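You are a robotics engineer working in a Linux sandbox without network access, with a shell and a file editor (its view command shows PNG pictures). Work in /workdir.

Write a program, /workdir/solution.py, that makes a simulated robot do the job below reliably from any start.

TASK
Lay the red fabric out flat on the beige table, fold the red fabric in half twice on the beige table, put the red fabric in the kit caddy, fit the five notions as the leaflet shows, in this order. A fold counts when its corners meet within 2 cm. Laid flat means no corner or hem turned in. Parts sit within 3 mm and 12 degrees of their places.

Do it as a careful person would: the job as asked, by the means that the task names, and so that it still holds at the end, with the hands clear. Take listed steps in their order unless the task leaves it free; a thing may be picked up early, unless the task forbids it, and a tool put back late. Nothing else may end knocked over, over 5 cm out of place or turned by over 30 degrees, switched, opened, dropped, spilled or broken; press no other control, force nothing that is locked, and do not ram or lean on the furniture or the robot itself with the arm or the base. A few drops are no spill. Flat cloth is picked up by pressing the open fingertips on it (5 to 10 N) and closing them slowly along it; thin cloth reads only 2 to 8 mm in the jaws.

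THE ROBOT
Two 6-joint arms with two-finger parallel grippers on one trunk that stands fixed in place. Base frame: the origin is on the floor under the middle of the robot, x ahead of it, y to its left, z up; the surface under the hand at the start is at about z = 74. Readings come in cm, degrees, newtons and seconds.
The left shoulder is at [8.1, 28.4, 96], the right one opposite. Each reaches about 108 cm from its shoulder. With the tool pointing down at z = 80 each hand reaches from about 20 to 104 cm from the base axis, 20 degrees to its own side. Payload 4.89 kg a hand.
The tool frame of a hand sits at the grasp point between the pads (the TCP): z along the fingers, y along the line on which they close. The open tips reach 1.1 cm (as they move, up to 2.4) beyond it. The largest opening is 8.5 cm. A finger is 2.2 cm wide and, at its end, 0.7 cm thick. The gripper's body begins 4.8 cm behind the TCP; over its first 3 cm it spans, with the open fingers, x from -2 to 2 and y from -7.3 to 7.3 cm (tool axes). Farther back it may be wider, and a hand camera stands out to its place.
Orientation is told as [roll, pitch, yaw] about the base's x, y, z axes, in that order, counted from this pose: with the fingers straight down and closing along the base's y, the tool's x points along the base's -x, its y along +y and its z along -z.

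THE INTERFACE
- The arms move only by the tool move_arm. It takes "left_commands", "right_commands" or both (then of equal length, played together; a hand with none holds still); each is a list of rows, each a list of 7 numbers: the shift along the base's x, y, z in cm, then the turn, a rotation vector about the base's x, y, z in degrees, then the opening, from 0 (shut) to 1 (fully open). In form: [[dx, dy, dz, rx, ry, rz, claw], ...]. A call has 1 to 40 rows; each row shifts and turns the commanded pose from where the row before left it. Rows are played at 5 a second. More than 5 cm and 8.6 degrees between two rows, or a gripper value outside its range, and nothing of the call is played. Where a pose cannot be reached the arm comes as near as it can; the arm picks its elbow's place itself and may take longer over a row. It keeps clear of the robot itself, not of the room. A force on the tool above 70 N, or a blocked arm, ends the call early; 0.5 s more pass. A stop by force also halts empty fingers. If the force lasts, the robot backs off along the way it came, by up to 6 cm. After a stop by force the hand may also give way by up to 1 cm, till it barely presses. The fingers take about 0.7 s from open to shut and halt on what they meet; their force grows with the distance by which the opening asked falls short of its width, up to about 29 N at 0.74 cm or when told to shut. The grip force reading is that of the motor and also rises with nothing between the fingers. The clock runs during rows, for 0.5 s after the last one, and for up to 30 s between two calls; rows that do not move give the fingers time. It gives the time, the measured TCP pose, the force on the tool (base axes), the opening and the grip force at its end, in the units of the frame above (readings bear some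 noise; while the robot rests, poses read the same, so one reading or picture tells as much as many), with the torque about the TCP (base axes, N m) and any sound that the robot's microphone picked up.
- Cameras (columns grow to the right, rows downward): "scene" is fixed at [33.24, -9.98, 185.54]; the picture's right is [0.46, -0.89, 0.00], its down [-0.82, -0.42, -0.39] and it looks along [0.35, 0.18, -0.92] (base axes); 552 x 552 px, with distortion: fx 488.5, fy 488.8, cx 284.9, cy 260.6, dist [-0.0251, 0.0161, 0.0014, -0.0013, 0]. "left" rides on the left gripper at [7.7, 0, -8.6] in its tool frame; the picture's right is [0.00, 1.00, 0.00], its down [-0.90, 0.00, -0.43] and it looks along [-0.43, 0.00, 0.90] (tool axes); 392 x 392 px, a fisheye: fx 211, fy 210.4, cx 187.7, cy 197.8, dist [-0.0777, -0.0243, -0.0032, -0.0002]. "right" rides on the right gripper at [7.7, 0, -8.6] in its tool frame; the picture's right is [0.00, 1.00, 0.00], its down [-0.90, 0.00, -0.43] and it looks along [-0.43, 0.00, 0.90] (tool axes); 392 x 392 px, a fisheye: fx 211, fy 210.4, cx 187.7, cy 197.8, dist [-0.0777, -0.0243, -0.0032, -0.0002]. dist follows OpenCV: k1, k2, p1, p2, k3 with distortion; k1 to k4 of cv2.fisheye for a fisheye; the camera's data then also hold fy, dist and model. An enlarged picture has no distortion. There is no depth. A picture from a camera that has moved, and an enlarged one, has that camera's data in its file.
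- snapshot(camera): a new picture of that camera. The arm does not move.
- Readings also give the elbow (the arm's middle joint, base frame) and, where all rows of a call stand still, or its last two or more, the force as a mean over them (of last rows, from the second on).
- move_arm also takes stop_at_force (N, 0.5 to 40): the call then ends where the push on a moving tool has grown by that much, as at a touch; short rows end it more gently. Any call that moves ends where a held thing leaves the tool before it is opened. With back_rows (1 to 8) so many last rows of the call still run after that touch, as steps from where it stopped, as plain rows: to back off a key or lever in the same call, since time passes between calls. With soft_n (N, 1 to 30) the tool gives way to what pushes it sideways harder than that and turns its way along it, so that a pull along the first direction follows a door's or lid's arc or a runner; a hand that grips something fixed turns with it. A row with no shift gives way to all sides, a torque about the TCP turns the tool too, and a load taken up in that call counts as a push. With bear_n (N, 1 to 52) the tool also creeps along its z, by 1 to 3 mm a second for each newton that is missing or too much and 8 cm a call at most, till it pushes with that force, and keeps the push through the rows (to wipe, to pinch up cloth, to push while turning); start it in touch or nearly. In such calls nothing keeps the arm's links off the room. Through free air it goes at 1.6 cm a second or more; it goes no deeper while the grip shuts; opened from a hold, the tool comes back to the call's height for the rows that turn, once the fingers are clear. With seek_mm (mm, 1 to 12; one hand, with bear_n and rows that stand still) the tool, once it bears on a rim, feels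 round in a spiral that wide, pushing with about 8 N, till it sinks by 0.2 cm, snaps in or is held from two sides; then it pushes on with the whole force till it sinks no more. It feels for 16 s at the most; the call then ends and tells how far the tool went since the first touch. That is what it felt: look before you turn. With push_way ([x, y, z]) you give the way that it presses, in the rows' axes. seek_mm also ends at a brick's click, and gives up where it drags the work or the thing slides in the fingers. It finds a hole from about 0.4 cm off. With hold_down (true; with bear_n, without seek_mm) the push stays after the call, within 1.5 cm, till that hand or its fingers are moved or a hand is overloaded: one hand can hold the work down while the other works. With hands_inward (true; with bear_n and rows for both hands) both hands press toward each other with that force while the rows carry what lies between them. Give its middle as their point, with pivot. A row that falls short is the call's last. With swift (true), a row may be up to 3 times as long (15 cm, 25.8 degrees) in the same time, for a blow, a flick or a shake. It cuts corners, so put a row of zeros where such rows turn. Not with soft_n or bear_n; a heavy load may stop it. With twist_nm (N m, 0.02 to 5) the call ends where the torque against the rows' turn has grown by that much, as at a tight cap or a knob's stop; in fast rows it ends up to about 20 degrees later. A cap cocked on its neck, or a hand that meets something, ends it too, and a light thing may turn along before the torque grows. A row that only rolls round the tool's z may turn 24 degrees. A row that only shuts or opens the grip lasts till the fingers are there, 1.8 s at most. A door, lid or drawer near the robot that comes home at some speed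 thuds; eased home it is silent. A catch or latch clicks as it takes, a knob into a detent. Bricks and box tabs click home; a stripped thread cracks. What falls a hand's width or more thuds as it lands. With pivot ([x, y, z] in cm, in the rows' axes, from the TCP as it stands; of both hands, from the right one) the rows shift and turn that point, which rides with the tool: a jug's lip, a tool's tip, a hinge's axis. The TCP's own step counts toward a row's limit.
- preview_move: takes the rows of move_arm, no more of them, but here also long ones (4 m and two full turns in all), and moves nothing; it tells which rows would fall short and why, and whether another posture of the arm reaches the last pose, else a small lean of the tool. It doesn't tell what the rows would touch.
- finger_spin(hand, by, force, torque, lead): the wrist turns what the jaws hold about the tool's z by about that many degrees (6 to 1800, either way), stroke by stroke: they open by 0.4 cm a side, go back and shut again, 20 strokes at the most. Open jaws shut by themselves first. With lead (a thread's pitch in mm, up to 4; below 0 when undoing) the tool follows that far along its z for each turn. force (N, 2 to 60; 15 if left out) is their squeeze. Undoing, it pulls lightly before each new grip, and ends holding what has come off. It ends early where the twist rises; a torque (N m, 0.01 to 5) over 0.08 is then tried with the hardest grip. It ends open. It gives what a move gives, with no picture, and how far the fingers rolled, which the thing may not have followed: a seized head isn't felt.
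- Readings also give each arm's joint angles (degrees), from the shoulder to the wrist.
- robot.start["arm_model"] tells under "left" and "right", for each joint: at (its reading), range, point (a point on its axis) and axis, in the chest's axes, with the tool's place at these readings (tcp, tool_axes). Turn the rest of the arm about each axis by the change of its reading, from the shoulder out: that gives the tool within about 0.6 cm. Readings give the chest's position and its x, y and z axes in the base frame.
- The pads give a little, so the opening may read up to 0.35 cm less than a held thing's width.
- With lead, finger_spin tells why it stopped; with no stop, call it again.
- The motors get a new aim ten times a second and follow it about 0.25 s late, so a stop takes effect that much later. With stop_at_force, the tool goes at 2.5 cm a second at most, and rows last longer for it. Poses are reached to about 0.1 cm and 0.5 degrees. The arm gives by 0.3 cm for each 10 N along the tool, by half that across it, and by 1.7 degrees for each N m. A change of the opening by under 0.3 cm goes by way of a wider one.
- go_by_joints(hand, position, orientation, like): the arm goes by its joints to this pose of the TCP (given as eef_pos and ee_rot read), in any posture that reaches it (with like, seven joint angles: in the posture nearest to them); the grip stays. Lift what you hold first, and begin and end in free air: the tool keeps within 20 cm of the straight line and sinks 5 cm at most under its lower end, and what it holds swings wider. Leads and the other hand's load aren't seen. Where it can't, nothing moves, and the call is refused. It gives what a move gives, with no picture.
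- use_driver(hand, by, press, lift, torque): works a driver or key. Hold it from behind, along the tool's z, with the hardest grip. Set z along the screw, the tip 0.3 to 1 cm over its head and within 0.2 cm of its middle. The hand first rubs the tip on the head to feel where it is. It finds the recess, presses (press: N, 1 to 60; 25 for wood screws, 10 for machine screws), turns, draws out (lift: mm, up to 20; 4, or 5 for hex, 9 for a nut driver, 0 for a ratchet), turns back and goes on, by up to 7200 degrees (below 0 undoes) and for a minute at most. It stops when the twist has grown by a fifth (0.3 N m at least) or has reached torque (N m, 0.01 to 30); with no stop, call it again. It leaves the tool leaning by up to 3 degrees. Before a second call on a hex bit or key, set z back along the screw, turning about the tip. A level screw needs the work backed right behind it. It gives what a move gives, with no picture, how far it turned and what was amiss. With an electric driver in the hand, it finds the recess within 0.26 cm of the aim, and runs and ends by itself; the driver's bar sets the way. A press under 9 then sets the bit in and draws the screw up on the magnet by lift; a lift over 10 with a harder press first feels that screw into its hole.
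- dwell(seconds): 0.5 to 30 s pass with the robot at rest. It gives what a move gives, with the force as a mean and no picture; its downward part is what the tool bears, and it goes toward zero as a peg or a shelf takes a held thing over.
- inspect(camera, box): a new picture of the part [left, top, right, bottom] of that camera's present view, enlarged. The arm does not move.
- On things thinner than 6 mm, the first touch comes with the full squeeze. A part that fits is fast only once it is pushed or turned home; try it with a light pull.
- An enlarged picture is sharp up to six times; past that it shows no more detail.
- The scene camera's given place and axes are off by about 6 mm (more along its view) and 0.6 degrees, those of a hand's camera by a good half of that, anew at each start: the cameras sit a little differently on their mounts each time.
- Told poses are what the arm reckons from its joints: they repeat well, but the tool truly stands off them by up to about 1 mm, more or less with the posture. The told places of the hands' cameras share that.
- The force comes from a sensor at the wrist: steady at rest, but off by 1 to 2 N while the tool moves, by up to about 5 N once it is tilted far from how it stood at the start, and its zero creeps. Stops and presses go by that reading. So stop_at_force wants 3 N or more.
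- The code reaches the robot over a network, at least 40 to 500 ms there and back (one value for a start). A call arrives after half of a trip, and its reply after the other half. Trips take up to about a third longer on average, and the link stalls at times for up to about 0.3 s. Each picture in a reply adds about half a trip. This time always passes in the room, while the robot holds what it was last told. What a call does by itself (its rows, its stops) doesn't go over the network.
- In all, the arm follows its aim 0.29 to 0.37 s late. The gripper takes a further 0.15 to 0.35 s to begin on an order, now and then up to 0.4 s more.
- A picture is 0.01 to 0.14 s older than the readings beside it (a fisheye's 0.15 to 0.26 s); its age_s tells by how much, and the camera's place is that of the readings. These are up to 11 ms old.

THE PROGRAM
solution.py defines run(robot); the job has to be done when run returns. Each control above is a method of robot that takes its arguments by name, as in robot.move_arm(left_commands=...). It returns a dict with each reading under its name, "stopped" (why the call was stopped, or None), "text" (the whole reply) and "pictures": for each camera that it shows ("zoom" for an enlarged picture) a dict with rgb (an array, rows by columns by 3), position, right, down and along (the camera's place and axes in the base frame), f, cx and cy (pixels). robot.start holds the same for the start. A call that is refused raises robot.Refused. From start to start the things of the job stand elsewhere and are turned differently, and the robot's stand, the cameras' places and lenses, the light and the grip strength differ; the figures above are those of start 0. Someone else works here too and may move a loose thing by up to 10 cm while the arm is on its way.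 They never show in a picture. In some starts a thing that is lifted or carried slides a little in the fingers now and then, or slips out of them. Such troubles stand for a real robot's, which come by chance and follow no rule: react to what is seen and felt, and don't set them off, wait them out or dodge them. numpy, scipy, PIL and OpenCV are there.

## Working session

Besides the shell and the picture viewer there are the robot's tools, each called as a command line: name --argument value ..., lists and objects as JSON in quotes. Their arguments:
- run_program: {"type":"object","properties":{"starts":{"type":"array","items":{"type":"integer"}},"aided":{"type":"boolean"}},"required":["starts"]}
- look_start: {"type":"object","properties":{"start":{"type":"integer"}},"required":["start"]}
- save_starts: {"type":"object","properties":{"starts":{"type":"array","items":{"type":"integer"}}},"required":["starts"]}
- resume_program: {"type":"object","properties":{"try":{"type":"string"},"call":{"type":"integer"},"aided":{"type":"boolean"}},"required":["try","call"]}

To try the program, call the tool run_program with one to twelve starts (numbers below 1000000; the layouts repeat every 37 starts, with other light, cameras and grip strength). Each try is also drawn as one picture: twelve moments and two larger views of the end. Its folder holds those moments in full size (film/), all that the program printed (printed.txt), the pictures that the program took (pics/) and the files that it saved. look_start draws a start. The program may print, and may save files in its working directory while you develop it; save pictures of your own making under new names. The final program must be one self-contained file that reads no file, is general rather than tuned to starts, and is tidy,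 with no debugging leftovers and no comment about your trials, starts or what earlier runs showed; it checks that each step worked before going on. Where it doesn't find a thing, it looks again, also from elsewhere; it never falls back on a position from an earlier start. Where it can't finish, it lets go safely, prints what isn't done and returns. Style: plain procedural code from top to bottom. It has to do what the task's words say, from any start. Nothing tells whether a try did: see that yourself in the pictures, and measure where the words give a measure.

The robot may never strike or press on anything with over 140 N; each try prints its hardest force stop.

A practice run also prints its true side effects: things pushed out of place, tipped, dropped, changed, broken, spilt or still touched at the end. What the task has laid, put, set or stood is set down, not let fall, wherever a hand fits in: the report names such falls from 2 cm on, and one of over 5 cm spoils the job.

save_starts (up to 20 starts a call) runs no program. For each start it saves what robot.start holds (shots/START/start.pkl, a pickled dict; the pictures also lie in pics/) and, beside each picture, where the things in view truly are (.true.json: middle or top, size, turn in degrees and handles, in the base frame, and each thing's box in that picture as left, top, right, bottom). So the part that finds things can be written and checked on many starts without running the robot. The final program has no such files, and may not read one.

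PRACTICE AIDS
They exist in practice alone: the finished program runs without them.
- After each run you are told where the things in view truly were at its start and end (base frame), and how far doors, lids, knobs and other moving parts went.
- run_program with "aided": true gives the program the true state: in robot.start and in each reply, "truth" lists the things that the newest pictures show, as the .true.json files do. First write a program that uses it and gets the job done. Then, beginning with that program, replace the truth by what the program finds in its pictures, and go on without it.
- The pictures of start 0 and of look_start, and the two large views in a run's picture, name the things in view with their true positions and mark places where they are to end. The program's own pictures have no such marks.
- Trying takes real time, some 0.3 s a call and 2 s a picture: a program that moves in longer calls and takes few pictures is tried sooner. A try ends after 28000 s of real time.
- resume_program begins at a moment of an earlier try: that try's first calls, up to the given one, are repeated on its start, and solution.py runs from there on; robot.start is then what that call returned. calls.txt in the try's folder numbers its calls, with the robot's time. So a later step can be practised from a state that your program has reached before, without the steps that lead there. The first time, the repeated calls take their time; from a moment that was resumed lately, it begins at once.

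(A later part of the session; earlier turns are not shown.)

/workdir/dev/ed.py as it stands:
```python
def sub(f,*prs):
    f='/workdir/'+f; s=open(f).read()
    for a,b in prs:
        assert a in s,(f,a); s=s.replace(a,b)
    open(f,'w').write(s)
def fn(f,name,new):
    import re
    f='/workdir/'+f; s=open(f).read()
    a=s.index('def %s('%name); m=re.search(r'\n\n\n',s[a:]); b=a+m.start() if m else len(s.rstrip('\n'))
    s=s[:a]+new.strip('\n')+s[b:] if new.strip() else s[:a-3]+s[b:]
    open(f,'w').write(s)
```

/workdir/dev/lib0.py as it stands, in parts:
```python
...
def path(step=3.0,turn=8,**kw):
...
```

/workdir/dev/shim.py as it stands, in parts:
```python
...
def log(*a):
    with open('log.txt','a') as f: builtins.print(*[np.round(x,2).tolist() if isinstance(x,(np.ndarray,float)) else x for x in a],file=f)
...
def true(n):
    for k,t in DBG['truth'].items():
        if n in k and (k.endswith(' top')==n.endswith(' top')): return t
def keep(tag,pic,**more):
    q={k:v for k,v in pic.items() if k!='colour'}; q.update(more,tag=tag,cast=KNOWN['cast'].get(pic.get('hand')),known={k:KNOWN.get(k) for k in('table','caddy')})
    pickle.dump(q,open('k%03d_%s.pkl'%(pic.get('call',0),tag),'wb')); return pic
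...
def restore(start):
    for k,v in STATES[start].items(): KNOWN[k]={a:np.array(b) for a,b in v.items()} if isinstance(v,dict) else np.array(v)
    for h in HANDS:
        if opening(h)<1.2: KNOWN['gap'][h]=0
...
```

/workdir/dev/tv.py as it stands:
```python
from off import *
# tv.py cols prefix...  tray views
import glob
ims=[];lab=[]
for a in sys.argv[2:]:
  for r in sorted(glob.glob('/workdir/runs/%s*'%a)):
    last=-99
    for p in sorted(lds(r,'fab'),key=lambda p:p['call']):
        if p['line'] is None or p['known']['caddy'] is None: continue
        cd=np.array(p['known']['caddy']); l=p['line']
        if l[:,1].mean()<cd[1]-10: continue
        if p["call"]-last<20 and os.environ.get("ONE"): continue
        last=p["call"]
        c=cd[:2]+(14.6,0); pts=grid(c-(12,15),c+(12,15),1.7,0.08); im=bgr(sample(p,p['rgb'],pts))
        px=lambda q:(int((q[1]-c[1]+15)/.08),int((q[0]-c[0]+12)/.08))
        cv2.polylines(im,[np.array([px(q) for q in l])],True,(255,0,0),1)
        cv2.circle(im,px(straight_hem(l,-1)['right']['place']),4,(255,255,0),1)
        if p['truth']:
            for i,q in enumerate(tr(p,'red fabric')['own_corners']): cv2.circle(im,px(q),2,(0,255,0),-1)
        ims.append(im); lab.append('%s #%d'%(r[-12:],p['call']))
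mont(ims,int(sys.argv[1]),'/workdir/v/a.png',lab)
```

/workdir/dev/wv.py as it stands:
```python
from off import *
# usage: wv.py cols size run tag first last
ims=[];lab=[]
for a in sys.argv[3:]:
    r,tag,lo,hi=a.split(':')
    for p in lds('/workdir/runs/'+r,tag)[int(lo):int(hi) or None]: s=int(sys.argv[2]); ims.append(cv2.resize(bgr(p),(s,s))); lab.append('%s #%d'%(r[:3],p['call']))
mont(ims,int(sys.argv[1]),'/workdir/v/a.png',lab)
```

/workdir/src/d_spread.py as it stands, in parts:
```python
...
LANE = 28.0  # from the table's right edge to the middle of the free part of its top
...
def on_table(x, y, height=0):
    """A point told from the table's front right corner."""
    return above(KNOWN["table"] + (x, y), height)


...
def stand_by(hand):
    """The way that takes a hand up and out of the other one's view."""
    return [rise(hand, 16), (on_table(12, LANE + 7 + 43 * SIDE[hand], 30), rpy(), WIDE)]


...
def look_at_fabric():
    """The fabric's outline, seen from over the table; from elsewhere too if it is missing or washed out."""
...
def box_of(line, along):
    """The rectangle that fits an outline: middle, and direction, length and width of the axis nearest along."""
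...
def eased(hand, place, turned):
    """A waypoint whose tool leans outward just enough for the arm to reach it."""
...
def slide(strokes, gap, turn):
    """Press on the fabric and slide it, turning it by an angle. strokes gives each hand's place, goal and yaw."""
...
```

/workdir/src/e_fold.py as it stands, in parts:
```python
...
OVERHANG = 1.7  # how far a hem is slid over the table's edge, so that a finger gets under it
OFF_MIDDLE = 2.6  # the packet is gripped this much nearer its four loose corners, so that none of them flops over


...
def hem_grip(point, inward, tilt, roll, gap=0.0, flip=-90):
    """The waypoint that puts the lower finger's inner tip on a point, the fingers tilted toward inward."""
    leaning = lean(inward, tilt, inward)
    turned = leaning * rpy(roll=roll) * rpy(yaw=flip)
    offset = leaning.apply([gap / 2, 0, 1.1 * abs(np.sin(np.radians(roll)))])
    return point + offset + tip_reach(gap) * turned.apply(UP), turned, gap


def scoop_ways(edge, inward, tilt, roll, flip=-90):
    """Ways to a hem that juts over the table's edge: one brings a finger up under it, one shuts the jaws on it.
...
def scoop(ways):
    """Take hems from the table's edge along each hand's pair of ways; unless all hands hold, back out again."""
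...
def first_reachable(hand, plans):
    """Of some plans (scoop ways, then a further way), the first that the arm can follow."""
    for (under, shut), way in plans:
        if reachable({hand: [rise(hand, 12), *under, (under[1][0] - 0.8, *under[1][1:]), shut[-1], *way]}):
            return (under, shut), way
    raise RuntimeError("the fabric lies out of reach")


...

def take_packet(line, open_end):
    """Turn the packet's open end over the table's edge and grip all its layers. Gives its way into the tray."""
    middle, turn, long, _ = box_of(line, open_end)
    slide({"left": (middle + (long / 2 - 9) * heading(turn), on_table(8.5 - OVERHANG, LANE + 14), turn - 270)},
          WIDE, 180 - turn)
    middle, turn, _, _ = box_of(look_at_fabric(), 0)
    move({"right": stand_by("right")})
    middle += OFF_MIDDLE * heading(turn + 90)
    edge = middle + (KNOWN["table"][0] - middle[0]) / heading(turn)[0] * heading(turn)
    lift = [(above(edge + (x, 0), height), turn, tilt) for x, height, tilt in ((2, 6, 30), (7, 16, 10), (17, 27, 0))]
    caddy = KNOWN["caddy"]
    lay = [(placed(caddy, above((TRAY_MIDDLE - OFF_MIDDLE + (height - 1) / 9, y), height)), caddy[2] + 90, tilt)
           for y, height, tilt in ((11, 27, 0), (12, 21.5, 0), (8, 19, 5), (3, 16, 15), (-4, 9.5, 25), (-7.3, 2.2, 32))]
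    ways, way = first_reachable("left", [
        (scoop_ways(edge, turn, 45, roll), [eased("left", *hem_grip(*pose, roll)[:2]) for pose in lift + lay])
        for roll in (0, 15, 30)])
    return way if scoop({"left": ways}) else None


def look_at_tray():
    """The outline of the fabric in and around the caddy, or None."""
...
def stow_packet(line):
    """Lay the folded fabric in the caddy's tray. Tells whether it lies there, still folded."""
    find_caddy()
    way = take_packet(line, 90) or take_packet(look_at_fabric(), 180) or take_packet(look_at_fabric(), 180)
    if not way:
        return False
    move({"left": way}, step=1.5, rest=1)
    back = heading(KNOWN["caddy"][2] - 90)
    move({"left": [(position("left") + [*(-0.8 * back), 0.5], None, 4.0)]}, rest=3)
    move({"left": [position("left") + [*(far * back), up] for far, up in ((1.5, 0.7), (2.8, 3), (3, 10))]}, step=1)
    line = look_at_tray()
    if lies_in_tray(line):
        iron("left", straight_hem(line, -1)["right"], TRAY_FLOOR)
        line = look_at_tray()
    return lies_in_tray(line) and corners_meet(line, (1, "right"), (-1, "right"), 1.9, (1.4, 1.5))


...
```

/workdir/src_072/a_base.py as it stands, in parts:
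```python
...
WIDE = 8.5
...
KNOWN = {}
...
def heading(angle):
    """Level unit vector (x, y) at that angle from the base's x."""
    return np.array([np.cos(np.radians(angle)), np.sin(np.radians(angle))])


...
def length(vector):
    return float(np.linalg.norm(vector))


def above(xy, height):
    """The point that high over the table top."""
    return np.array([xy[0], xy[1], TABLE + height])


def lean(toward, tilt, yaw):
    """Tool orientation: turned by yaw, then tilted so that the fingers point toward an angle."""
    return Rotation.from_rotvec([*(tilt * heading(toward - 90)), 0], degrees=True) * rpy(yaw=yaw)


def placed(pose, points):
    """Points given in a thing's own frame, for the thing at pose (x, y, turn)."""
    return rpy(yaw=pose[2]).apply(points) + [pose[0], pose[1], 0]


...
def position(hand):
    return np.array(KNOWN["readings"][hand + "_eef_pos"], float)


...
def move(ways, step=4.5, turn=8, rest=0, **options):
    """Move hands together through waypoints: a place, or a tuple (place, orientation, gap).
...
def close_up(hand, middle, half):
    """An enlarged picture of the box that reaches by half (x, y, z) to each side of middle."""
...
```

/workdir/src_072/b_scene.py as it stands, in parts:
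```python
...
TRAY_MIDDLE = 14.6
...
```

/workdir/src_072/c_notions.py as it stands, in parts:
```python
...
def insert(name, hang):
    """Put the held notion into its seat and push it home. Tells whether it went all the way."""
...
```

run_program --starts '[127,120,150,152,156,128,149,122,123,125,129,153]' --aided true

```text
start 127: the program ran to its end; ended at 889 s after 400 calls; force stops 0; side effects: none; picture: runs/076_start127/film.png
truly, at the start (base frame, cm): red fabric middle [83.6, -15.5, 76.2], its own corners [[88.9, -21.0, 76.0], [85.4, -6.0, 74.6], [80.5, -19.4, 79.1], [75.9, -30.0, 74.1]], 20% lying open; beige table top [101.5, 22.0, 74.0], turned 90.0 degrees; kit caddy top [90.3, 25.0, 75.1], turned -90.0 degrees; fabric glue pen middle [68.6, 48.8, 77.6], turned 111.0 degrees; round tape measure middle [65.0, 9.2, 75.3], turned -61.0 degrees; brass thimble middle [65.1, 40.6, 75.3], turned 125.0 degrees; pincushion middle [65.8, 17.9, 76.3], turned -90.0 degrees; chalk liner middle [78.6, -1.6, 77.0], turned -139.0 degrees; black class mat middle [81.0, 25.0, 74.1], turned -90.0 degrees
truly, at the end (base frame, cm): red fabric middle [75.4, -22.0, 74.2], its own corners [[60.4, -43.9, 75.9], [60.9, -0.8, 74.1], [89.9, 0.4, 74.2], [88.7, -45.1, 74.4]], 95% lying open; beige table top [101.5, 22.0, 74.0], turned 90.0 degrees; kit caddy top [90.3, 25.0, 75.1], turned -90.0 degrees; fabric glue pen middle [68.6, 48.8, 77.6], turned 111.0 degrees; round tape measure middle [63.5, 30.8, 75.4], turned -60.0 degrees; brass thimble middle [65.1, 40.6, 75.3], turned 125.0 degrees; pincushion middle [65.8, 17.9, 76.3], turned -90.0 degrees; chalk liner middle [67.7, 25.0, 77.3], turned -140.0 degrees; black class mat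 middle [81.0, 25.0, 74.1], turned -90.0 degrees; kit caddy middle [86.2, 25.0, 76.0], turned -90.0 degrees
EXC

start 120: the program ran to its end; ended at 726 s after 317 calls; force stops 0; side effects: none; picture: runs/076_start120/film.png
truly, at the start (base frame, cm): red fabric middle [53.2, -10.6, 76.4], its own corners [[60.4, -14.6, 75.0], [51.5, -0.4, 75.9], [52.6, -14.8, 79.1], [56.3, -26.0, 74.5]], 19% lying open; beige table top [81.5, 27.0, 74.0], turned 90.0 degrees; kit caddy top [70.3, 30.0, 75.1], turned -90.0 degrees; fabric glue pen middle [51.5, 3.9, 77.6], turned 109.0 degrees; round tape measure middle [41.2, 40.6, 75.4], turned -107.0 degrees; brass thimble middle [49.1, 28.9, 75.4], turned -84.0 degrees; pincushion middle [43.1, 22.3, 76.3], turned -18.0 degrees; chalk liner middle [60.8, 8.2, 77.0], turned 90.0 degrees; kit caddy middle [66.2, 30.0, 76.0], turned -90.0 degrees; black class mat middle [61.0, 30.0, 74.1], turned -90.0 degrees; leaflet middle [98.5, 15.0, 87.3], turned -88.0 degrees
truly, at the end (base frame, cm): red fabric middle [70.3, 29.9, 75.5], its own corners [[62.6, 20.0, 75.7], [64.2, 18.4, 75.1], [62.9, 20.6, 75.4], [62.8, 19.3, 75.4]], 26% lying open; beige table top [81.5, 27.0, 74.0], turned 90.0 degrees; kit caddy top [70.3, 30.0, 75.1], turned -90.0 degrees; fabric glue pen middle [43.7, 30.0, 77.9], turned 109.0 degrees; round tape measure middle [41.2, 40.6, 75.4], turned -107.0 degrees; brass thimble middle [49.1, 28.9, 75.4], turned -84.0 degrees; pincushion middle [43.1, 22.3, 76.3], turned -18.0 degrees; chalk liner middle [47.5, 34.0, 77.3], turned 89.0 degrees; kit caddy middle [66.2, 30.0, 76.0], turned -90.0 degrees; black class mat middle [61.0, 30.0, 74.1], turned -90.0 degrees; leaflet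 middle [98.5, 15.0, 87.3], turned -88.0 degrees

start 150: the program ran to its end; ended at 798 s after 374 calls; force stops 0; side effects: none; picture: runs/076_start150/film.png
truly, at the start (base frame, cm): red fabric middle [75.7, -6.9, 76.1], its own corners [[82.0, -12.6, 74.3], [79.8, 4.2, 74.6], [79.8, -9.5, 78.6], [69.5, -20.9, 74.1]], 20% lying open; beige table top [96.5, 27.0, 74.0], turned 90.0 degrees; kit caddy top [85.3, 30.0, 75.1], turned -90.0 degrees; fabric glue pen middle [63.1, 55.5, 77.6], turned 55.0 degrees; round tape measure middle [81.3, 8.4, 75.1], turned 39.0 degrees; brass thimble middle [69.3, 54.0, 75.1], turned 105.0 degrees; pincushion middle [60.6, 19.7, 76.3], turned -168.0 degrees; chalk liner middle [65.2, 6.6, 77.0], turned -60.0 degrees; black class mat middle [76.0, 30.0, 74.1], turned -90.0 degrees; kit caddy middle [81.2, 30.0, 76.0], turned -90.0 degrees
truly, at the end (base frame, cm): red fabric middle [85.5, 31.0, 75.5], its own corners [[78.2, 20.5, 75.5], [78.8, 19.9, 75.1], [78.4, 21.4, 75.3], [78.8, 19.6, 75.2]], 26% lying open; beige table top [96.5, 27.0, 74.0], turned 90.0 degrees; kit caddy top [85.3, 30.0, 75.1], turned -90.0 degrees; fabric glue pen middle [63.1, 55.5, 77.6], turned 55.0 degrees; round tape measure middle [58.5, 34.0, 75.4], turned 39.0 degrees; brass thimble middle [69.3, 54.0, 75.1], turned 105.0 degrees; pincushion middle [60.6, 19.7, 76.3], turned -168.0 degrees; chalk liner middle [62.5, 27.9, 77.3], turned -60.0 degrees; kit caddy middle [81.2, 30.0, 76.0], turned -90.0 degrees; black class mat middle [76.0, 30.0, 74.1], turned -90.0 degrees; leaflet middle [109.9, 8.0, 87.3], turned -91.0 degrees

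start 152: the program ran to its end; ended at 928 s after 382 calls; force stops 0; side effects: none; picture: runs/076_start152/film.png
truly, at the start (base frame, cm): red fabric middle [63.1, -21.0, 76.4], its own corners [[69.5, -25.7, 76.4], [61.4, -12.1, 75.1], [65.5, -22.9, 78.6], [64.2, -36.8, 74.1]], 19% lying open; beige table top [91.5, 22.0, 74.0], turned 90.0 degrees; kit caddy top [80.3, 25.0, 75.1], turned -90.0 degrees; fabric glue pen middle [75.8, 43.3, 77.6], turned 174.0 degrees; round tape measure middle [53.4, 39.2, 75.4], turned 87.0 degrees; brass thimble middle [65.5, 1.5, 75.1], turned 153.0 degrees; pincushion middle [51.5, 15.3, 76.3], turned 175.0 degrees; chalk liner middle [53.1, 22.5, 77.3], turned -179.0 degrees; black class mat middle [71.0, 25.0, 74.1], turned -90.0 degrees; kit caddy middle [76.2, 25.0, 76.0], turned -90.0 degrees
truly, at the end (base frame, cm): red fabric middle [69.4, -16.5, 74.5], its own corners [[76.8, -5.1, 74.3], [75.9, -6.0, 74.4], [77.0, -5.9, 74.1], [68.8, -13.8, 75.5]], 26% lying open; beige table top [91.5, 22.0, 74.0], turned 90.0 degrees; kit caddy top [80.3, 25.0, 75.1], turned -90.0 degrees; fabric glue pen middle [75.8, 43.3, 77.6], turned 174.0 degrees; round tape measure middle [53.4, 39.2, 75.4], turned 87.0 degrees; brass thimble middle [57.6, 26.9, 75.4], turned 157.0 degrees; pincushion middle [51.5, 15.3, 76.3], turned 175.0 degrees; chalk liner middle [53.1, 22.5, 77.3], turned -179.0 degrees; black class mat middle [71.0, 25.0, 74.1], turned -90.0 degrees; kit caddy middle [76.2, 25.0, 76.0], turned -90.0 degrees
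EXC

start 156: the program ran to its end; ended at 840 s after 405 calls; force stops 0; side effects: none; picture: runs/076_start156/film.png
truly, at the start (base frame, cm): red fabric middle [64.7, -17.1, 76.2], its own corners [[71.7, -20.7, 76.1], [62.6, -6.5, 75.9], [66.2, -20.0, 78.2], [62.7, -33.9, 74.1]], 20% lying open; beige table top [86.5, 27.0, 74.0], turned 90.0 degrees; kit caddy top [75.3, 30.0, 75.1], turned -90.0 degrees; fabric glue pen middle [57.6, 51.7, 77.6], turned 114.0 degrees; round tape measure middle [50.8, 35.8, 75.4], turned -90.0 degrees; brass thimble middle [52.3, 49.6, 75.1], turned 129.0 degrees; pincushion middle [48.6, 20.6, 76.3], turned -22.0 degrees; chalk liner middle [45.7, 44.4, 77.3], turned 100.0 degrees; kit caddy middle [71.2, 30.0, 76.0], turned -90.0 degrees; black class mat middle [66.0, 30.0, 74.1], turned -90.0 degrees
truly, at the end (base frame, cm): red fabric middle [63.3, -15.4, 74.2], its own corners [[74.8, -38.5, 74.1], [75.8, 6.7, 74.1], [49.4, 7.4, 74.1], [49.2, -37.8, 74.1]], 90% lying open; beige table top [86.5, 27.0, 74.0], turned 90.0 degrees; kit caddy top [75.3, 30.0, 75.1], turned -90.0 degrees; fabric glue pen middle [57.6, 51.7, 77.6], turned 114.0 degrees; round tape measure middle [50.8, 35.8, 75.4], turned -90.0 degrees; brass thimble middle [52.3, 49.6, 75.1], turned 129.0 degrees; pincushion middle [48.6, 20.6, 76.3], turned -22.0 degrees; chalk liner middle [45.7, 44.4, 77.3], turned 100.0 degrees; black class mat middle [66.0, 30.0, 74.1], turned -90.0 degrees; kit caddy middle [71.2, 30.0, 76.0], turned -90.0 degrees
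EXC

start 128: the program ran to its end; ended at 617 s after 307 calls; force stops 0; side effects: none; picture: runs/076_start128/film.png
truly, at the start (base frame, cm): red fabric middle [78.4, -24.2, 76.4], its own corners [[87.4, -27.1, 75.1], [73.5, -16.4, 75.6], [82.8, -26.3, 77.5], [82.9, -38.8, 74.1]], 18% lying open; beige table top [96.5, 22.0, 74.0], turned 90.0 degrees; kit caddy top [85.3, 25.0, 75.1], turned -90.0 degrees; fabric glue pen middle [57.5, 11.3, 77.9], turned 66.0 degrees; round tape measure middle [57.6, 31.3, 75.4], turned -57.0 degrees; brass thimble middle [59.0, 53.5, 75.1], turned 107.0 degrees; pincushion middle [69.3, -4.4, 76.0], turned 141.0 degrees; chalk liner middle [61.6, 18.0, 77.3], turned -96.0 degrees; black class mat middle [76.0, 25.0, 74.1], turned -90.0 degrees; kit caddy middle [81.2, 25.0, 76.0], turned -90.0 degrees
truly, at the end (base frame, cm): red fabric middle [85.6, 25.6, 75.6], its own corners [[78.4, 14.6, 75.1], [78.3, 16.2, 75.1], [81.5, 15.7, 75.2], [78.2, 14.9, 75.8]], 25% lying open; beige table top [96.5, 22.0, 74.0], turned 90.0 degrees; kit caddy top [85.4, 25.0, 75.1], turned -90.0 degrees; fabric glue pen middle [57.5, 11.3, 77.9], turned 66.0 degrees; round tape measure middle [57.6, 31.3, 75.4], turned -57.0 degrees; brass thimble middle [59.0, 53.5, 75.1], turned 107.0 degrees; pincushion middle [67.6, 45.0, 76.0], turned 141.0 degrees; chalk liner middle [61.6, 18.0, 77.3], turned -96.0 degrees; kit caddy middle [81.2, 25.0, 76.0], turned -90.0 degrees; black class mat middle [76.0, 25.0, 74.1], turned -90.0 degrees; leaflet middle [111.0, 5.4, 87.3], turned -94.0 degrees

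start 149: the program ran to its end; ended at 689 s after 286 calls; force stops 0; side effects: none; picture: runs/076_start149/film.png
truly, at the start (base frame, cm): red fabric middle [60.2, -6.3, 76.2], its own corners [[67.5, -11.2, 74.6], [58.5, 4.8, 74.6], [62.2, -9.7, 78.7], [61.6, -21.8, 74.1]], 20% lying open; beige table top [81.5, 32.0, 74.0], turned 90.0 degrees; kit caddy top [70.3, 35.0, 75.1], turned -90.0 degrees; fabric glue pen middle [53.1, 55.3, 77.6], turned -159.0 degrees; round tape measure middle [45.8, 40.8, 75.4], turned -90.0 degrees; brass thimble middle [47.3, 64.6, 75.1], turned 3.0 degrees; pincushion middle [43.0, 26.6, 76.3], turned -43.0 degrees; chalk liner middle [48.3, 33.8, 77.3], turned 168.0 degrees; kit caddy middle [66.2, 35.0, 76.0], turned -90.0 degrees; black class mat middle [61.0, 35.0, 74.1], turned -90.0 degrees
truly, at the end (base frame, cm): red fabric middle [70.5, 35.8, 75.6], its own corners [[63.2, 25.3, 75.2], [63.6, 24.2, 75.1], [64.3, 25.0, 75.2], [64.4, 24.4, 75.5]], 26% lying open; beige table top [81.5, 32.0, 74.0], turned 90.0 degrees; kit caddy top [70.4, 35.0, 75.1], turned -90.0 degrees; fabric glue pen middle [53.1, 55.3, 77.6], turned -159.0 degrees; round tape measure middle [45.8, 40.8, 75.4], turned -90.0 degrees; brass thimble middle [47.3, 64.6, 75.1], turned 3.0 degrees; pincushion middle [43.0, 26.6, 76.3], turned -43.0 degrees; chalk liner middle [48.3, 33.8, 77.3], turned 168.0 degrees; kit caddy middle [66.2, 35.0, 76.0], turned -90.0 degrees; black class mat middle [61.0, 35.0, 74.1], turned -90.0 degrees; leaflet middle [97.0, 12.2, 87.3], turned -81.0 degrees

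start 122: the program ran to its end; ended at 603 s after 298 calls; force stops 0; side effects: none; picture: runs/076_start122/film.png
truly, at the start (base frame, cm): red fabric middle [65.9, -4.6, 76.5], its own corners [[71.4, -10.1, 74.9], [70.6, 6.9, 76.3], [69.0, -8.9, 77.1], [58.1, -18.8, 74.1]], 19% lying open; beige table top [91.5, 32.0, 74.0], turned 90.0 degrees; kit caddy top [80.3, 35.0, 75.1], turned -90.0 degrees; fabric glue pen middle [63.6, 54.7, 77.6], turned -39.0 degrees; round tape measure middle [62.7, 61.7, 75.1], turned -21.0 degrees; brass thimble middle [50.5, 37.8, 75.4], turned 105.0 degrees; pincushion middle [51.1, 27.0, 76.3], turned -139.0 degrees; chalk liner middle [64.1, 13.6, 77.0], turned 80.0 degrees; black class mat middle [71.0, 35.0, 74.1], turned -90.0 degrees; kit caddy middle [76.2, 35.0, 76.0], turned -90.0 degrees
truly, at the end (base frame, cm): red fabric middle [79.8, 35.2, 75.5], its own corners [[72.9, 25.2, 76.1], [72.8, 24.4, 75.1], [72.9, 24.4, 75.2], [73.5, 23.9, 75.9]], 27% lying open; beige table top [91.5, 32.0, 74.0], turned 90.0 degrees; kit caddy top [80.4, 35.0, 75.1], turned -90.0 degrees; fabric glue pen middle [63.6, 54.7, 77.6], turned -39.0 degrees; round tape measure middle [62.7, 61.7, 75.1], turned -21.0 degrees; brass thimble middle [50.5, 37.8, 75.4], turned 105.0 degrees; pincushion middle [51.1, 27.0, 76.3], turned -139.0 degrees; chalk liner middle [57.6, 30.9, 77.3], turned 80.0 degrees; kit caddy middle [76.2, 35.0, 76.0], turned -90.0 degrees; black class mat middle [71.0, 35.0, 74.1], turned -90.0 degrees; leaflet middle [106.1, 12.0, 87.3], turned -85.0 degrees

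start 123: the program ran to its end; ended at 713 s after 338 calls; force stops 0; side effects: none; picture: runs/076_start123/film.png
truly, at the start (base frame, cm): red fabric middle [67.4, -7.9, 76.3], its own corners [[72.6, -13.9, 75.8], [69.8, 4.3, 74.2], [68.0, -12.8, 79.3], [63.4, -22.3, 74.1]], 19% lying open; beige table top [91.5, 27.0, 74.0], turned 90.0 degrees; kit caddy top [80.3, 30.0, 75.1], turned -90.0 degrees; fabric glue pen middle [68.7, 5.3, 77.6], turned 121.0 degrees; round tape measure middle [54.7, 40.6, 75.4], turned -54.0 degrees; brass thimble middle [52.6, 52.9, 75.1], turned -92.0 degrees; pincushion middle [52.6, 28.5, 76.3], turned 12.0 degrees; chalk liner middle [62.9, 9.9, 77.0], turned 21.0 degrees; black class mat middle [71.0, 30.0, 74.1], turned -90.0 degrees; kit caddy middle [76.2, 30.0, 76.0], turned -90.0 degrees
truly, at the end (base frame, cm): red fabric middle [80.6, 30.1, 75.8], its own corners [[73.3, 19.2, 75.4], [73.7, 20.2, 75.2], [76.7, 20.0, 75.2], [73.0, 19.8, 76.0]], 25% lying open; beige table top [91.5, 27.0, 74.0], turned 90.0 degrees; kit caddy top [80.3, 30.0, 75.1], turned -90.0 degrees; fabric glue pen middle [57.5, 19.8, 77.9], turned 121.0 degrees; round tape measure middle [54.7, 40.6, 75.4], turned -54.0 degrees; brass thimble middle [52.6, 52.9, 75.1], turned -92.0 degrees; pincushion middle [52.6, 28.5, 76.3], turned 12.0 degrees; chalk liner middle [57.5, 33.9, 77.3], turned 21.0 degrees; kit caddy middle [76.2, 30.0, 76.0], turned -90.0 degrees; black class mat middle [71.0, 30.0, 74.1], turned -90.0 degrees; leaflet middle [108.5, 8.9, 87.3], turned -97.0 degrees

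start 125: the program ran to its end; ended at 751 s after 324 calls; force stops 0; side effects: none; picture: runs/076_start125/film.png
truly, at the start (base frame, cm): red fabric middle [73.6, -13.4, 76.6], its own corners [[77.9, -19.9, 74.3], [77.5, -2.1, 74.8], [77.1, -17.1, 79.1], [63.6, -24.8, 74.1]], 18% lying open; beige table top [96.5, 22.0, 74.0], turned 90.0 degrees; kit caddy top [85.3, 25.0, 75.1], turned -90.0 degrees; fabric glue pen middle [56.7, 17.2, 77.9], turned 140.0 degrees; round tape measure middle [61.2, 27.9, 75.4], turned 136.0 degrees; brass thimble middle [64.3, 51.0, 75.1], turned 21.0 degrees; pincushion middle [67.5, -1.2, 76.0], turned -160.0 degrees; chalk liner middle [60.7, 5.6, 77.0], turned 127.0 degrees; black class mat middle [76.0, 25.0, 74.1], turned -90.0 degrees; kit caddy middle [81.2, 25.0, 76.0], turned -90.0 degrees
truly, at the end (base frame, cm): red fabric middle [84.9, 25.4, 75.5], its own corners [[77.4, 15.5, 75.5], [78.0, 13.9, 75.1], [78.3, 14.3, 75.3], [77.9, 14.6, 75.5]], 26% lying open; beige table top [96.5, 22.0, 74.0], turned 90.0 degrees; kit caddy top [85.3, 25.0, 75.1], turned -90.0 degrees; fabric glue pen middle [56.7, 17.2, 77.9], turned 140.0 degrees; round tape measure middle [61.2, 27.9, 75.4], turned 136.0 degrees; brass thimble middle [64.3, 51.0, 75.1], turned 21.0 degrees; pincushion middle [71.5, 45.0, 76.0], turned -160.0 degrees; chalk liner middle [62.5, 14.9, 77.3], turned 127.0 degrees; kit caddy middle [81.2, 25.0, 76.0], turned -90.0 degrees; black class mat middle [76.0, 25.0, 74.1], turned -90.0 degrees; leaflet middle [113.9, 9.2, 87.3], turned -100.0 degrees

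start 129: the program ran to its end; ended at 695 s after 316 calls; force stops 0; side effects: none; picture: runs/076_start129/film.png
truly, at the start (base frame, cm): red fabric middle [70.9, -16.6, 76.4], its own corners [[78.6, -19.9, 76.8], [71.7, -7.0, 74.1], [73.7, -17.5, 78.2], [72.2, -33.3, 74.2]], 20% lying open; beige table top [91.5, 27.0, 74.0], turned 90.0 degrees; kit caddy top [80.3, 30.0, 75.1], turned -90.0 degrees; fabric glue pen middle [52.4, 29.3, 77.9], turned 153.0 degrees; round tape measure middle [52.5, 35.4, 75.4], turned 122.0 degrees; brass thimble middle [55.6, 18.2, 75.4], turned -61.0 degrees; pincushion middle [62.1, 53.4, 76.0], turned -31.0 degrees; chalk liner middle [54.7, 23.4, 77.3], turned 71.0 degrees; black class mat middle [71.0, 30.0, 74.1], turned -90.0 degrees; kit caddy middle [76.2, 30.0, 76.0], turned -90.0 degrees
truly, at the end (base frame, cm): red fabric middle [80.7, 31.1, 75.7], its own corners [[73.3, 20.6, 75.8], [73.8, 20.4, 75.1], [73.8, 21.0, 75.2], [73.9, 20.0, 75.8]], 26% lying open; beige table top [91.5, 27.0, 74.0], turned 90.0 degrees; kit caddy top [80.4, 30.0, 75.1], turned -90.0 degrees; fabric glue pen middle [52.4, 29.3, 77.9], turned 153.0 degrees; round tape measure middle [52.5, 35.4, 75.4], turned 122.0 degrees; brass thimble middle [55.6, 18.2, 75.4], turned -61.0 degrees; pincushion middle [62.1, 53.4, 76.0], turned -31.0 degrees; chalk liner middle [54.7, 23.4, 77.3], turned 71.0 degrees; kit caddy middle [76.2, 30.0, 76.0], turned -90.0 degrees; black class mat middle [71.0, 30.0, 74.1], turned -90.0 degrees; leaflet middle [109.6, 14.1, 87.3], turned -108.0 degrees

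start 153: the program ran to its end; ended at 754 s after 333 calls; force stops 0; side effects: kit fabric is still touched; picture: runs/076_start153/film.png
truly, at the start (base frame, cm): red fabric middle [72.8, 0.6, 76.4], its own corners [[78.7, -5.5, 74.7], [77.2, 11.6, 74.3], [72.8, -5.3, 79.0], [64.8, -12.8, 74.1]], 20% lying open; beige table top [96.5, 37.0, 74.0], turned 90.0 degrees; kit caddy top [85.3, 40.0, 75.1], turned -90.0 degrees; fabric glue pen middle [58.1, 21.1, 75.0], turned -176.0 degrees; round tape measure middle [58.9, 53.8, 75.4], turned -94.0 degrees; brass thimble middle [74.1, 58.0, 75.1], turned 150.0 degrees; pincushion middle [66.5, 9.0, 76.0], turned 58.0 degrees; chalk liner middle [60.4, 38.7, 77.3], turned -69.0 degrees; black class mat middle [76.0, 40.0, 74.1], turned -90.0 degrees; kit caddy middle [81.2, 40.0, 76.0], turned -90.0 degrees
truly, at the end (base frame, cm): red fabric middle [66.8, -8.8, 119.0], its own corners [[70.0, -4.8, 116.2], [67.0, -14.2, 104.2], [68.5, -8.8, 112.2], [66.2, -7.9, 118.2]], 12% lying open; kit caddy top [85.3, 40.0, 75.1], turned -90.0 degrees; fabric glue pen middle [58.5, 44.0, 77.9], turned -174.0 degrees; round tape measure middle [58.9, 53.8, 75.4], turned -94.0 degrees; brass thimble middle [74.1, 58.0, 75.1], turned 150.0 degrees; pincushion middle [60.5, 30.0, 76.3], turned 43.0 degrees; chalk liner middle [60.4, 38.7, 77.3], turned -69.0 degrees
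EXC
```

```bash
cd /workdir; python3 dev/sm.py 076 | cut -c1-420; python3 dev/st.py 076; cd dev; ONE=1 python3 tv.py 4 076
```

```text
120:PCD49CD49 1.36 6.80-PH41
     FLAT@446 S d-0.0[0.0,-0.1] d-0.7[-0.8,-0.3] [-0.2,-0.3][0.97,[0.1,-0.6]] [-0.1,0.3][0.98,[-0.1,0.1]]S [0.0,-0.9][0.99,[-0.1,-0.7]]S [-0.0,0.8][0.98,[0.1,1.0]] real1091
122:PCD49CD49 1.51 3.25-PH41
     FLAT@355 S d0.2[-0.0,0.1] d-0.1[0.0,0.0] [-0.4,-0.2][0.98,[0.2,-0.3]] [-0.5,0.3][0.99,[0.0,0.2]]S [-0.1,-1.0][0.99,[0.0,-0.9]]S [0.6,1.1][0.99,[0.4,1.3]] real986
123:PCD49CD49 2.93 1.50XPPH40
     FLAT@448 S d-0.1[-0.2,0.1] d0.2[0.1,-0.1] [-0.4,-0.3][0.97,[0.0,-0.3]] [-0.2,0.5][0.95,[0.3,0.5]]S [-0.4,-0.5][0.97,[-0.3,-0.2]]S [0.3,0.7][0.95,[0.2,0.6]] real1093
125:PCD49CD49 1.53 5.73-PH41
     FLAT@465 S d-0.1[-0.0,0.2] d-0.4[-0.4,0.2] [-0.7,-0.4][0.99,[-0.2,-0.5]] [-0.7,0.4][0.98,[-0.0,0.5]]S [-0.3,-0.7][0.98,[-0.3,-0.8]]S [0.1,0.8][0.97,[0.3,1.2]] real1100
127:PCD49CD49 1.89 2.31-PH42PPH43PCD49CD49 1.56 3.77-PH41UUPp real1399
128:PCD49CD49 5.74 1.42XPPH41
     FLAT@371 S d-0.3[-0.2,0.2] d0.0[0.3,-0.4] [-0.6,-0.2][0.97,[-0.3,-0.2]] [-0.3,0.5][0.99,[0.2,0.2]]S [-0.5,-0.7][0.99,[-0.0,-0.4]]S [0.3,0.4][0.96,[0.1,0.1]] real1023
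129:PCD49CD49 1.56 4.35-PH41
     FLAT@432 S d0.0[0.1,-0.5] d-0.5[-0.3,-0.3] [-0.8,-0.2][0.98,[-0.1,-0.5]] [-0.3,0.6][0.98,[-0.0,0.6]]S [-0.4,-0.7][1.0,[-0.3,-0.4]]S [0.3,0.4][0.99,[0.5,0.3]] real1120
149:PCD49CD49 1.50 4.80-PH42
     FLAT@395 S d-0.5[-0.2,0.1] d-0.5[-0.6,0.2] [-1.2,-0.3][0.99,[-0.7,-0.8]] [-1.0,0.3][0.98,[-0.4,0.6]]S [-0.2,-0.7][0.99,[-0.5,-0.8]]S [-0.1,0.7][0.98,[0.3,0.9]] real1036
150:PCD49CD49 1.49 5.40-PH41
     FLAT@479 S d-0.0[-0.0,0.1] d0.1[0.0,0.3] [-0.4,-0.4][0.97,[0.0,-0.6]] [-0.7,0.4][0.96,[-0.2,0.8]]S [-0.0,-0.8][0.99,[-0.1,-0.8]]S [-0.1,0.6][0.97,[-0.0,0.8]] real1106
152:PCD49CD49 1.51 3.74-PH41CD49-ppPH24CD49 4.36 1.75XPpPH38
     FLAT@731 S d0.2[0.1,0.3] d-0.0[-0.4,-0.0] [-0.7,-0.3][0.95,[-0.5,-0.0]] [-0.2,0.6][0.93,[0.4,0.7]]S None[0.63,[-8.4,-8.8]] REJ real1526
153:PCD49CD49 1.81 3.47-PH43
     FLAT@442 S d-0.1[-0.2,0.1] d0.1[0.1,0.3] [-0.9,-0.5][0.97,[-0.6,-0.5]] [-1.3,-0.0][0.96,[-3.7,2.6]]S [-0.3,-1.1][0.99,[-0.2,-1.0]] REJPcc real1261
156:PCD49CD49 1.38 2.88-PH41PPH43PCD49CD49 2.52 1.56XPPH41PPH43P real1363
076:120 F1 L-0.1,-0.5 R-0.6, 0.3 > L 0.1,-0.6 R-0.1,-0.2 |F2 1.4>  0.1,-0.5  0.0, 0.9  0.0, 0.2 =1.4 |turn 1.4 |tray 2.6>  1.3,-2.2  1.4,-0.9  1.6,-1.6 =2.6
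076:122 F1 L 0.2,-0.7 R-0.2,-0.1 > L 0.2,-0.5 R-0.2,-0.1 |F2 1.3>  0.1,-0.3 -0.4, 0.9  0.2,-0.2 =1.4 |turn 1.3 |tray 1.7> -0.1,-0.0 -0.7, 0.5 -0.1,-0.8 =1.4
076:123 F1 L 0.1,-0.2 R 0.1, 0.6 > L 0.2,-0.1 R 0.0, 0.5 |F2 1.1>  0.2,-0.1  0.3, 1.0  0.4, 0.7 =1.1 |turn 1.1 |tray 3.9>  3.0,-0.2  3.4, 0.8  3.7, 0.2 =3.8
076:125 F1 L-0.3,-0.6 R 0.3, 0.3 > L-0.2,-0.6 R 0.2, 0.2 |F2 1.2> -0.3,-0.5 -0.3, 0.7 -0.1, 0.0 =1.2 |turn 1.1 |tray 1.8> -0.3,-0.4  0.1,-0.7  0.6,-1.6 =1.8
076:128 F1 L-0.7,-0.7 R-0.2, 0.8 > L-0.7, 0.1 R 0.1, 0.7 |F2 1.0> -0.2, 0.2 -0.1, 1.0 -0.2, 0.8 =1.0 |turn 1.1 |tray 3.5>  3.2,-0.5  3.1, 1.1  3.3, 0.8 =3.4
076:129 F1 L-0.4,-0.2 R 0.0, 0.8 > L-0.4,-0.2 R 0.0, 0.8 |F2 1.5> -0.4, 0.0 -0.8, 1.2 -0.4, 0.9 =1.5 |turn 1.4 |tray 1.1>  0.0,-0.6 -0.1, 0.4  0.5,-0.2 =1.2
076:149 F1 L-0.7,-0.8 R-0.3, 0.3 > L-0.8,-0.8 R-0.3, 0.3 |F2 1.4> -0.8,-0.7 -1.1, 0.7 -0.3, 0.0 =1.4 |turn 1.5 |tray 1.5> -0.7,-0.8 -0.8,-0.2  0.4,-1.1 =1.5
076:150 F1 L 0.0,-0.7 R-0.1, 0.6 > L 0.0,-0.7 R-0.1, 0.6 |F2 1.5> -0.1,-0.7 -0.7, 0.6 -0.2,-0.1 =1.4 |turn 1.5 |tray 1.8>  0.4,-1.5 -0.0, 0.3  0.6,-0.6 =1.8
076:152 F1 L-1.0,-0.5 R 0.4, 0.7 > L-1.0,-0.4 R 0.3, 0.1 |F2 11.8> -1.1,-0.1 -0.2, 0.8 -8.2,-7.9 =11.9
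076:153 F1 L-0.6,-0.7 R-3.8, 1.8 > L-0.6,-0.5 R-3.9, 2.4 |F2 4.4> -0.8,-0.2 -4.0,-1.8  0.1,-0.4 =4.4
```

View /workdir/v/a.png

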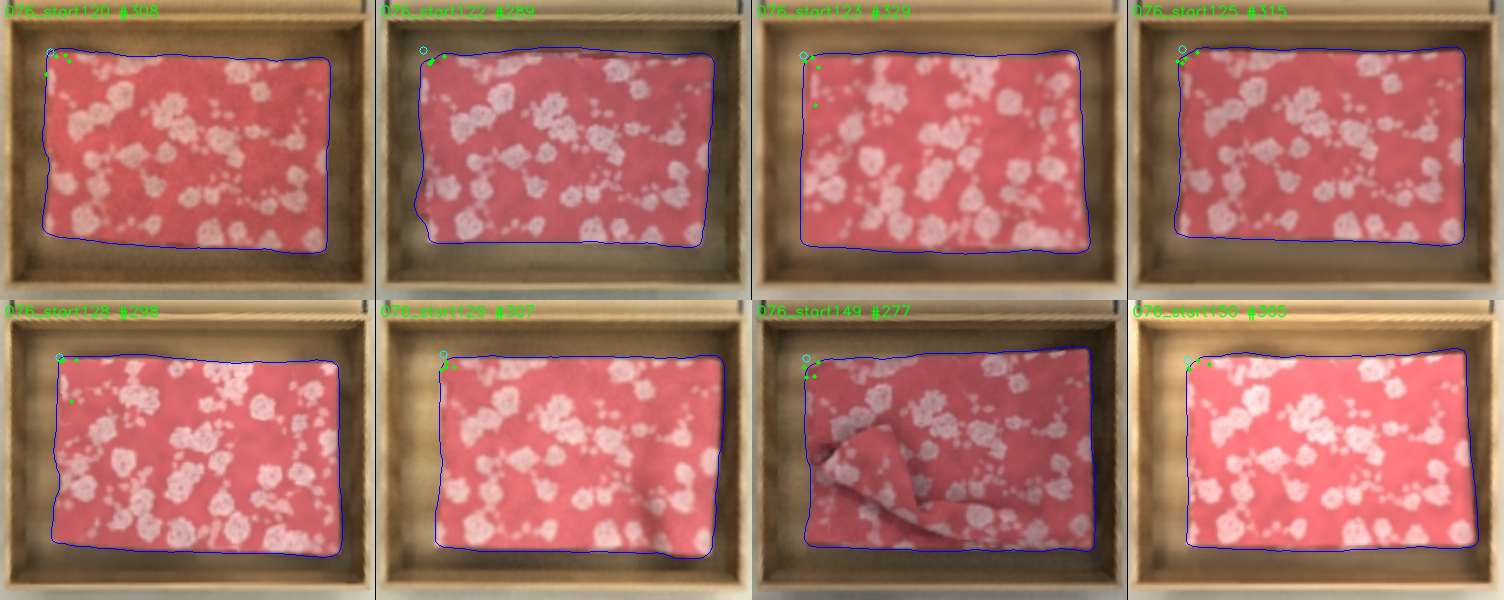

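```bash
cd /workdir && cp -r src src_076 && python3 - <<'E'
import sys; sys.path.insert(0,'dev')
from ed import *
F='src/e_fold.py'
fn(F,'take_packet','''
def take_packet(line, folded_end):
    """Turn the packet's folded end over the table's edge and grip it. Gives its way into the tray, or None.

    On that way the loose corners trail over the tray's rim, which draws them straight.
    """
    middle, turn, long, _ = box_of(line, folded_end)
    slide({"left": (middle + (long / 2 - 9) * heading(turn), on_table(8.2 - OVERHANG, LANE + 12), turn + 90)},
          WIDE, -180 - turn)
    middle, turn, _, _ = box_of(look_at_fabric(), 0)
    move({"right": stand_by("right")})
    edge = middle + (KNOWN["table"][0] - middle[0]) / heading(turn)[0] * heading(turn)
    lift = [(above(edge + (x, 0), height), turn, tilt) for x, height, tilt in ((2, 6, 30), (7, 16, 10), (17, 25, 0))]
    lay = [(placed(KNOWN["caddy"], above((TRAY_MIDDLE, y), height)), KNOWN["caddy"][2] - 90, tilt)
           for y, height, tilt in ((-34, 24, 0), (-20, 17, 10), (-3, 15, 15), (4, 9, 20), (8, 2.2, 20))]
    ways, way = first_reachable("left", [
        (scoop_ways(edge, turn, 45, roll), [eased("left", *hem_grip(*pose, roll)[:2]) for pose in lift + lay])
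        for roll in (0, 15, 30)])
    return way if scoop({"left": ways}) else None
''')
sub(F,('take_packet(line, 90) or take_packet(look_at_fabric(), 180) or take_packet(look_at_fabric(), 180)','take_packet(line, -90) or take_packet(look_at_fabric(), -180) or take_packet(look_at_fabric(), -180)'),
('back = heading(KNOWN["caddy"][2] - 90)','back = heading(KNOWN["caddy"][2] + 90)'),
('OFF_MIDDLE = 2.6  # the packet is gripped this much nearer its four loose corners, so that none of them flops over\n',''),
('((1.5, 0.7), (2.8, 3), (3, 10))','((1.2, 1), (2.5, 3.5), (2.5, 10))'))
E
cat > dev/e.py <<'E'
def corners(tag):
    C=np.array(true('red fabric')['own_corners']); log('SPREAD',tag,max(length(a-b) for a in C for b in C),C-C.mean(0))
def experiment(robot):
    restore('061_start119'); line=look_at_fabric(); corners('table')
    way=take_packet(line,-90); corners('turned')
    tray=placed(KNOWN['caddy'],above((TRAY_MIDDLE,0),0))
    move({'right':[eased('right',tray+(-32,-36,26),lean(40,45,40))]})
    def shot(): keep('w',close_up('right',above(position('left')-(0,4,0),(position('left')[2]-74)/2),(7,11,11))); corners('w')
    move({'left':way[:3]},step=1.5)
    for w in way[3:]: move({'left':[w]},step=1.5); shot()
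    back = heading(KNOWN["caddy"][2] + 90)
    move({"left": [(position("left") + [*(-0.8 * back), 0.5], None, 4.0)]}, rest=3)
    move({"left": [position("left") + [*(far * back), up] for far, up in ((1.2, 1), (2.5, 3.5), (2.5, 10))]}, step=1); shot()
    look_at_tray(); corners('tray')
E
sed -i "s/    move({'right':\[eased('right',tray+(-32,-36,26),lean(40,45,40))\]})/    move({'left':way[:4]},step=1.5); move({'right':[eased('right',tray+(-30,-44,24),lean(40,45,40))]})/; /move({'left':way\[:3\]},step=1.5)/d" dev/e.py; bash dev/b.sh
```

```text
(no output)
```

resume_program --try "059_start119" --call 260 --aided true

```text
start 119: the program ran to its end; ended at 576 s after 19 calls; force stops 0; side effects: none; picture: runs/077_start119/film.png
truly, at the start (base frame, cm): red fabric middle [64.7, -17.1, 76.2], its own corners [[71.7, -20.7, 76.1], [62.6, -6.5, 75.9], [66.2, -20.0, 78.2], [62.7, -33.9, 74.1]], 20% lying open; beige table top [86.5, 27.0, 74.0], turned 90.0 degrees; kit caddy top [75.3, 30.0, 75.1], turned -90.0 degrees; fabric glue pen middle [57.6, 51.7, 77.6], turned 114.0 degrees; round tape measure middle [50.8, 35.8, 75.4], turned -90.0 degrees; brass thimble middle [52.3, 49.6, 75.1], turned 129.0 degrees; pincushion middle [48.6, 20.6, 76.3], turned -22.0 degrees; chalk liner middle [45.7, 44.4, 77.3], turned 100.0 degrees; black class mat middle [66.0, 30.0, 74.1], turned -90.0 degrees; kit caddy middle [71.2, 30.0, 76.0], turned -90.0 degrees
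truly, at the end (base frame, cm): red fabric middle [48.8, -4.4, 74.2], its own corners [[55.9, 6.1, 74.7], [55.5, 6.9, 74.1], [55.7, 6.6, 74.5], [55.8, 6.8, 74.6]], 26% lying open; beige table top [86.5, 27.0, 74.0], turned 90.0 degrees; kit caddy top [75.3, 30.0, 75.1], turned -90.0 degrees; fabric glue pen middle [57.6, 51.7, 77.6], turned 114.0 degrees; round tape measure middle [50.8, 35.8, 75.4], turned -90.0 degrees; brass thimble middle [52.3, 49.6, 75.1], turned 129.0 degrees; pincushion middle [48.6, 20.6, 76.3], turned -22.0 degrees; chalk liner middle [45.7, 44.4, 77.3], turned 100.0 degrees; black class mat middle [66.0, 30.0, 74.1], turned -90.0 degrees; kit caddy middle [71.2, 30.0, 76.0], turned -90.0 degrees
EXC
```

```bash
cd /workdir; grep -E "SPREAD|preview|Error|File|stopped" runs/077*/log.txt | cut -c1-200; cd dev; python3 wv.py 3 450 077_start119:w:0:0
```

```text
SPREAD table 1.93 [[0.23, 0.15, 0.72], [0.33, -0.15, -1.18], [-0.17, -0.05, 0.22], [-0.38, 0.05, 0.22]]
  #9 t=558 l9 [52.4, -1.67, 75.44] [0.0, -0.1, 0.2] F[0.5, 0.9, 2.2] o8.52 stopped in row 7 (left hand): the force on the tool changed by as much as was asked; the commanded pose now lies on the row's
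  preview left hand would fall short: row 20, 21, 22 (row 20: joint 6 at its end (1 is at the shoulder); short by 8.8 cm and 3.0 degrees; another posture of the arm reaches the las
  preview left hand would fall short: row 20, 21, 22 (row 20: joint 6 at its end (1 is at the shoulder); short by 4.6 cm and 2.0 degrees; another posture of the arm reaches the las
  preview left hand would fall short: row 22, 23 (row 22: joint 6 at its end (1 is at the shoulder); short by 9.6 cm and 6.0 degrees; another posture of the arm reaches the last po
  File "solution.py", line 1616, in run
  File "solution.py", line 1703, in experiment
  File "solution.py", line 1464, in take_packet
  File "solution.py", line 1329, in first_reachable
    raise RuntimeError("the fabric lies out of reach")
RuntimeError: the fabric lies out of reachTraceback (most recent call last):
  File "/workdir/dev/wv.py", line 7, in <module>
    mont(ims,int(sys.argv[1]),'/workdir/v/a.png',lab)
    ~~~~^^^^^^^^^^^^^^^^^^^^^^^^^^^^^^^^^^^^^^^^^^^^^
  File "/workdir/dev/mont.py", line 4, in mont
    h=max(i.shape[0] for i in ims); w=max(i.shape[1] for i in ims)
ValueError: max() iterable argument is empty
```

View /workdir/v/a.png

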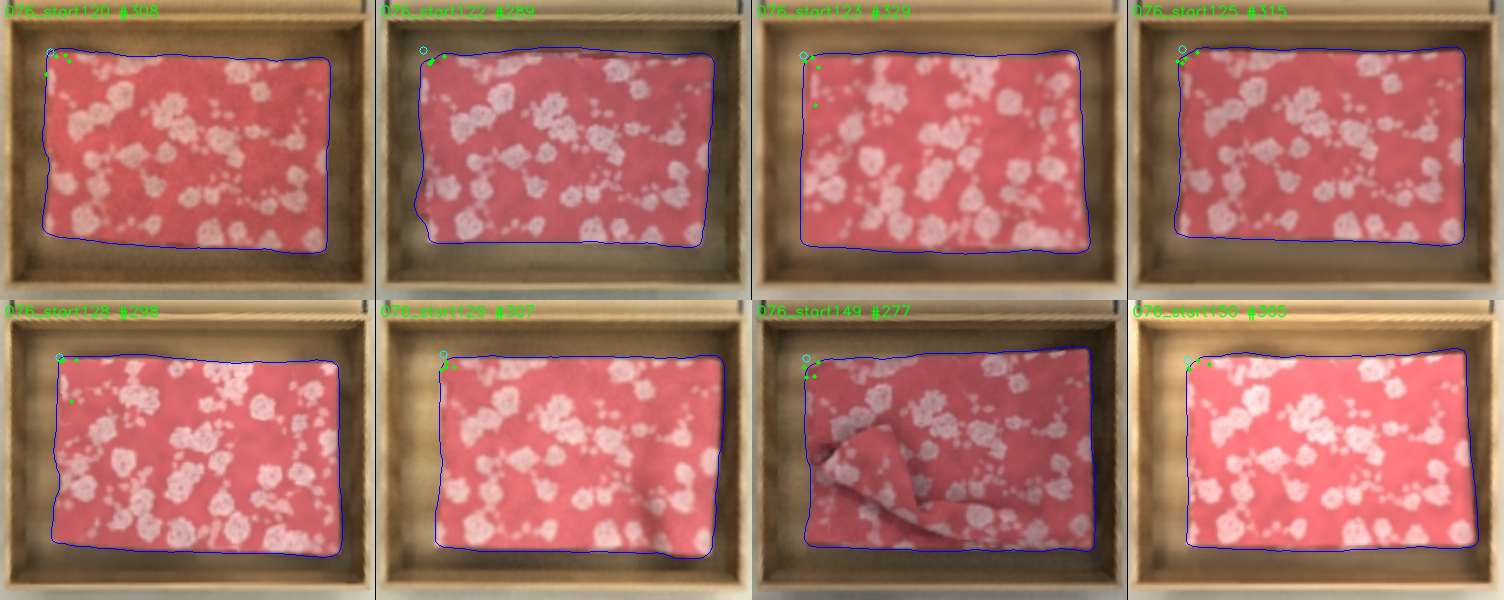

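```bash
cd /workdir && python3 - <<'E'
import sys; sys.path.insert(0,'dev')
from ed import *
sub('src/e_fold.py',('''        (scoop_ways(edge, turn, 45, roll), [eased("left", *hem_grip(*pose, roll)[:2]) for pose in lift + lay])
''','''        (scoop_ways(edge, turn, 45, roll, flip=90),
         [eased("left", *hem_grip(*pose, roll, flip=90)[:2]) for pose in lift + lay])
'''))
E
bash dev/b.sh
```

```text
(no output)
```

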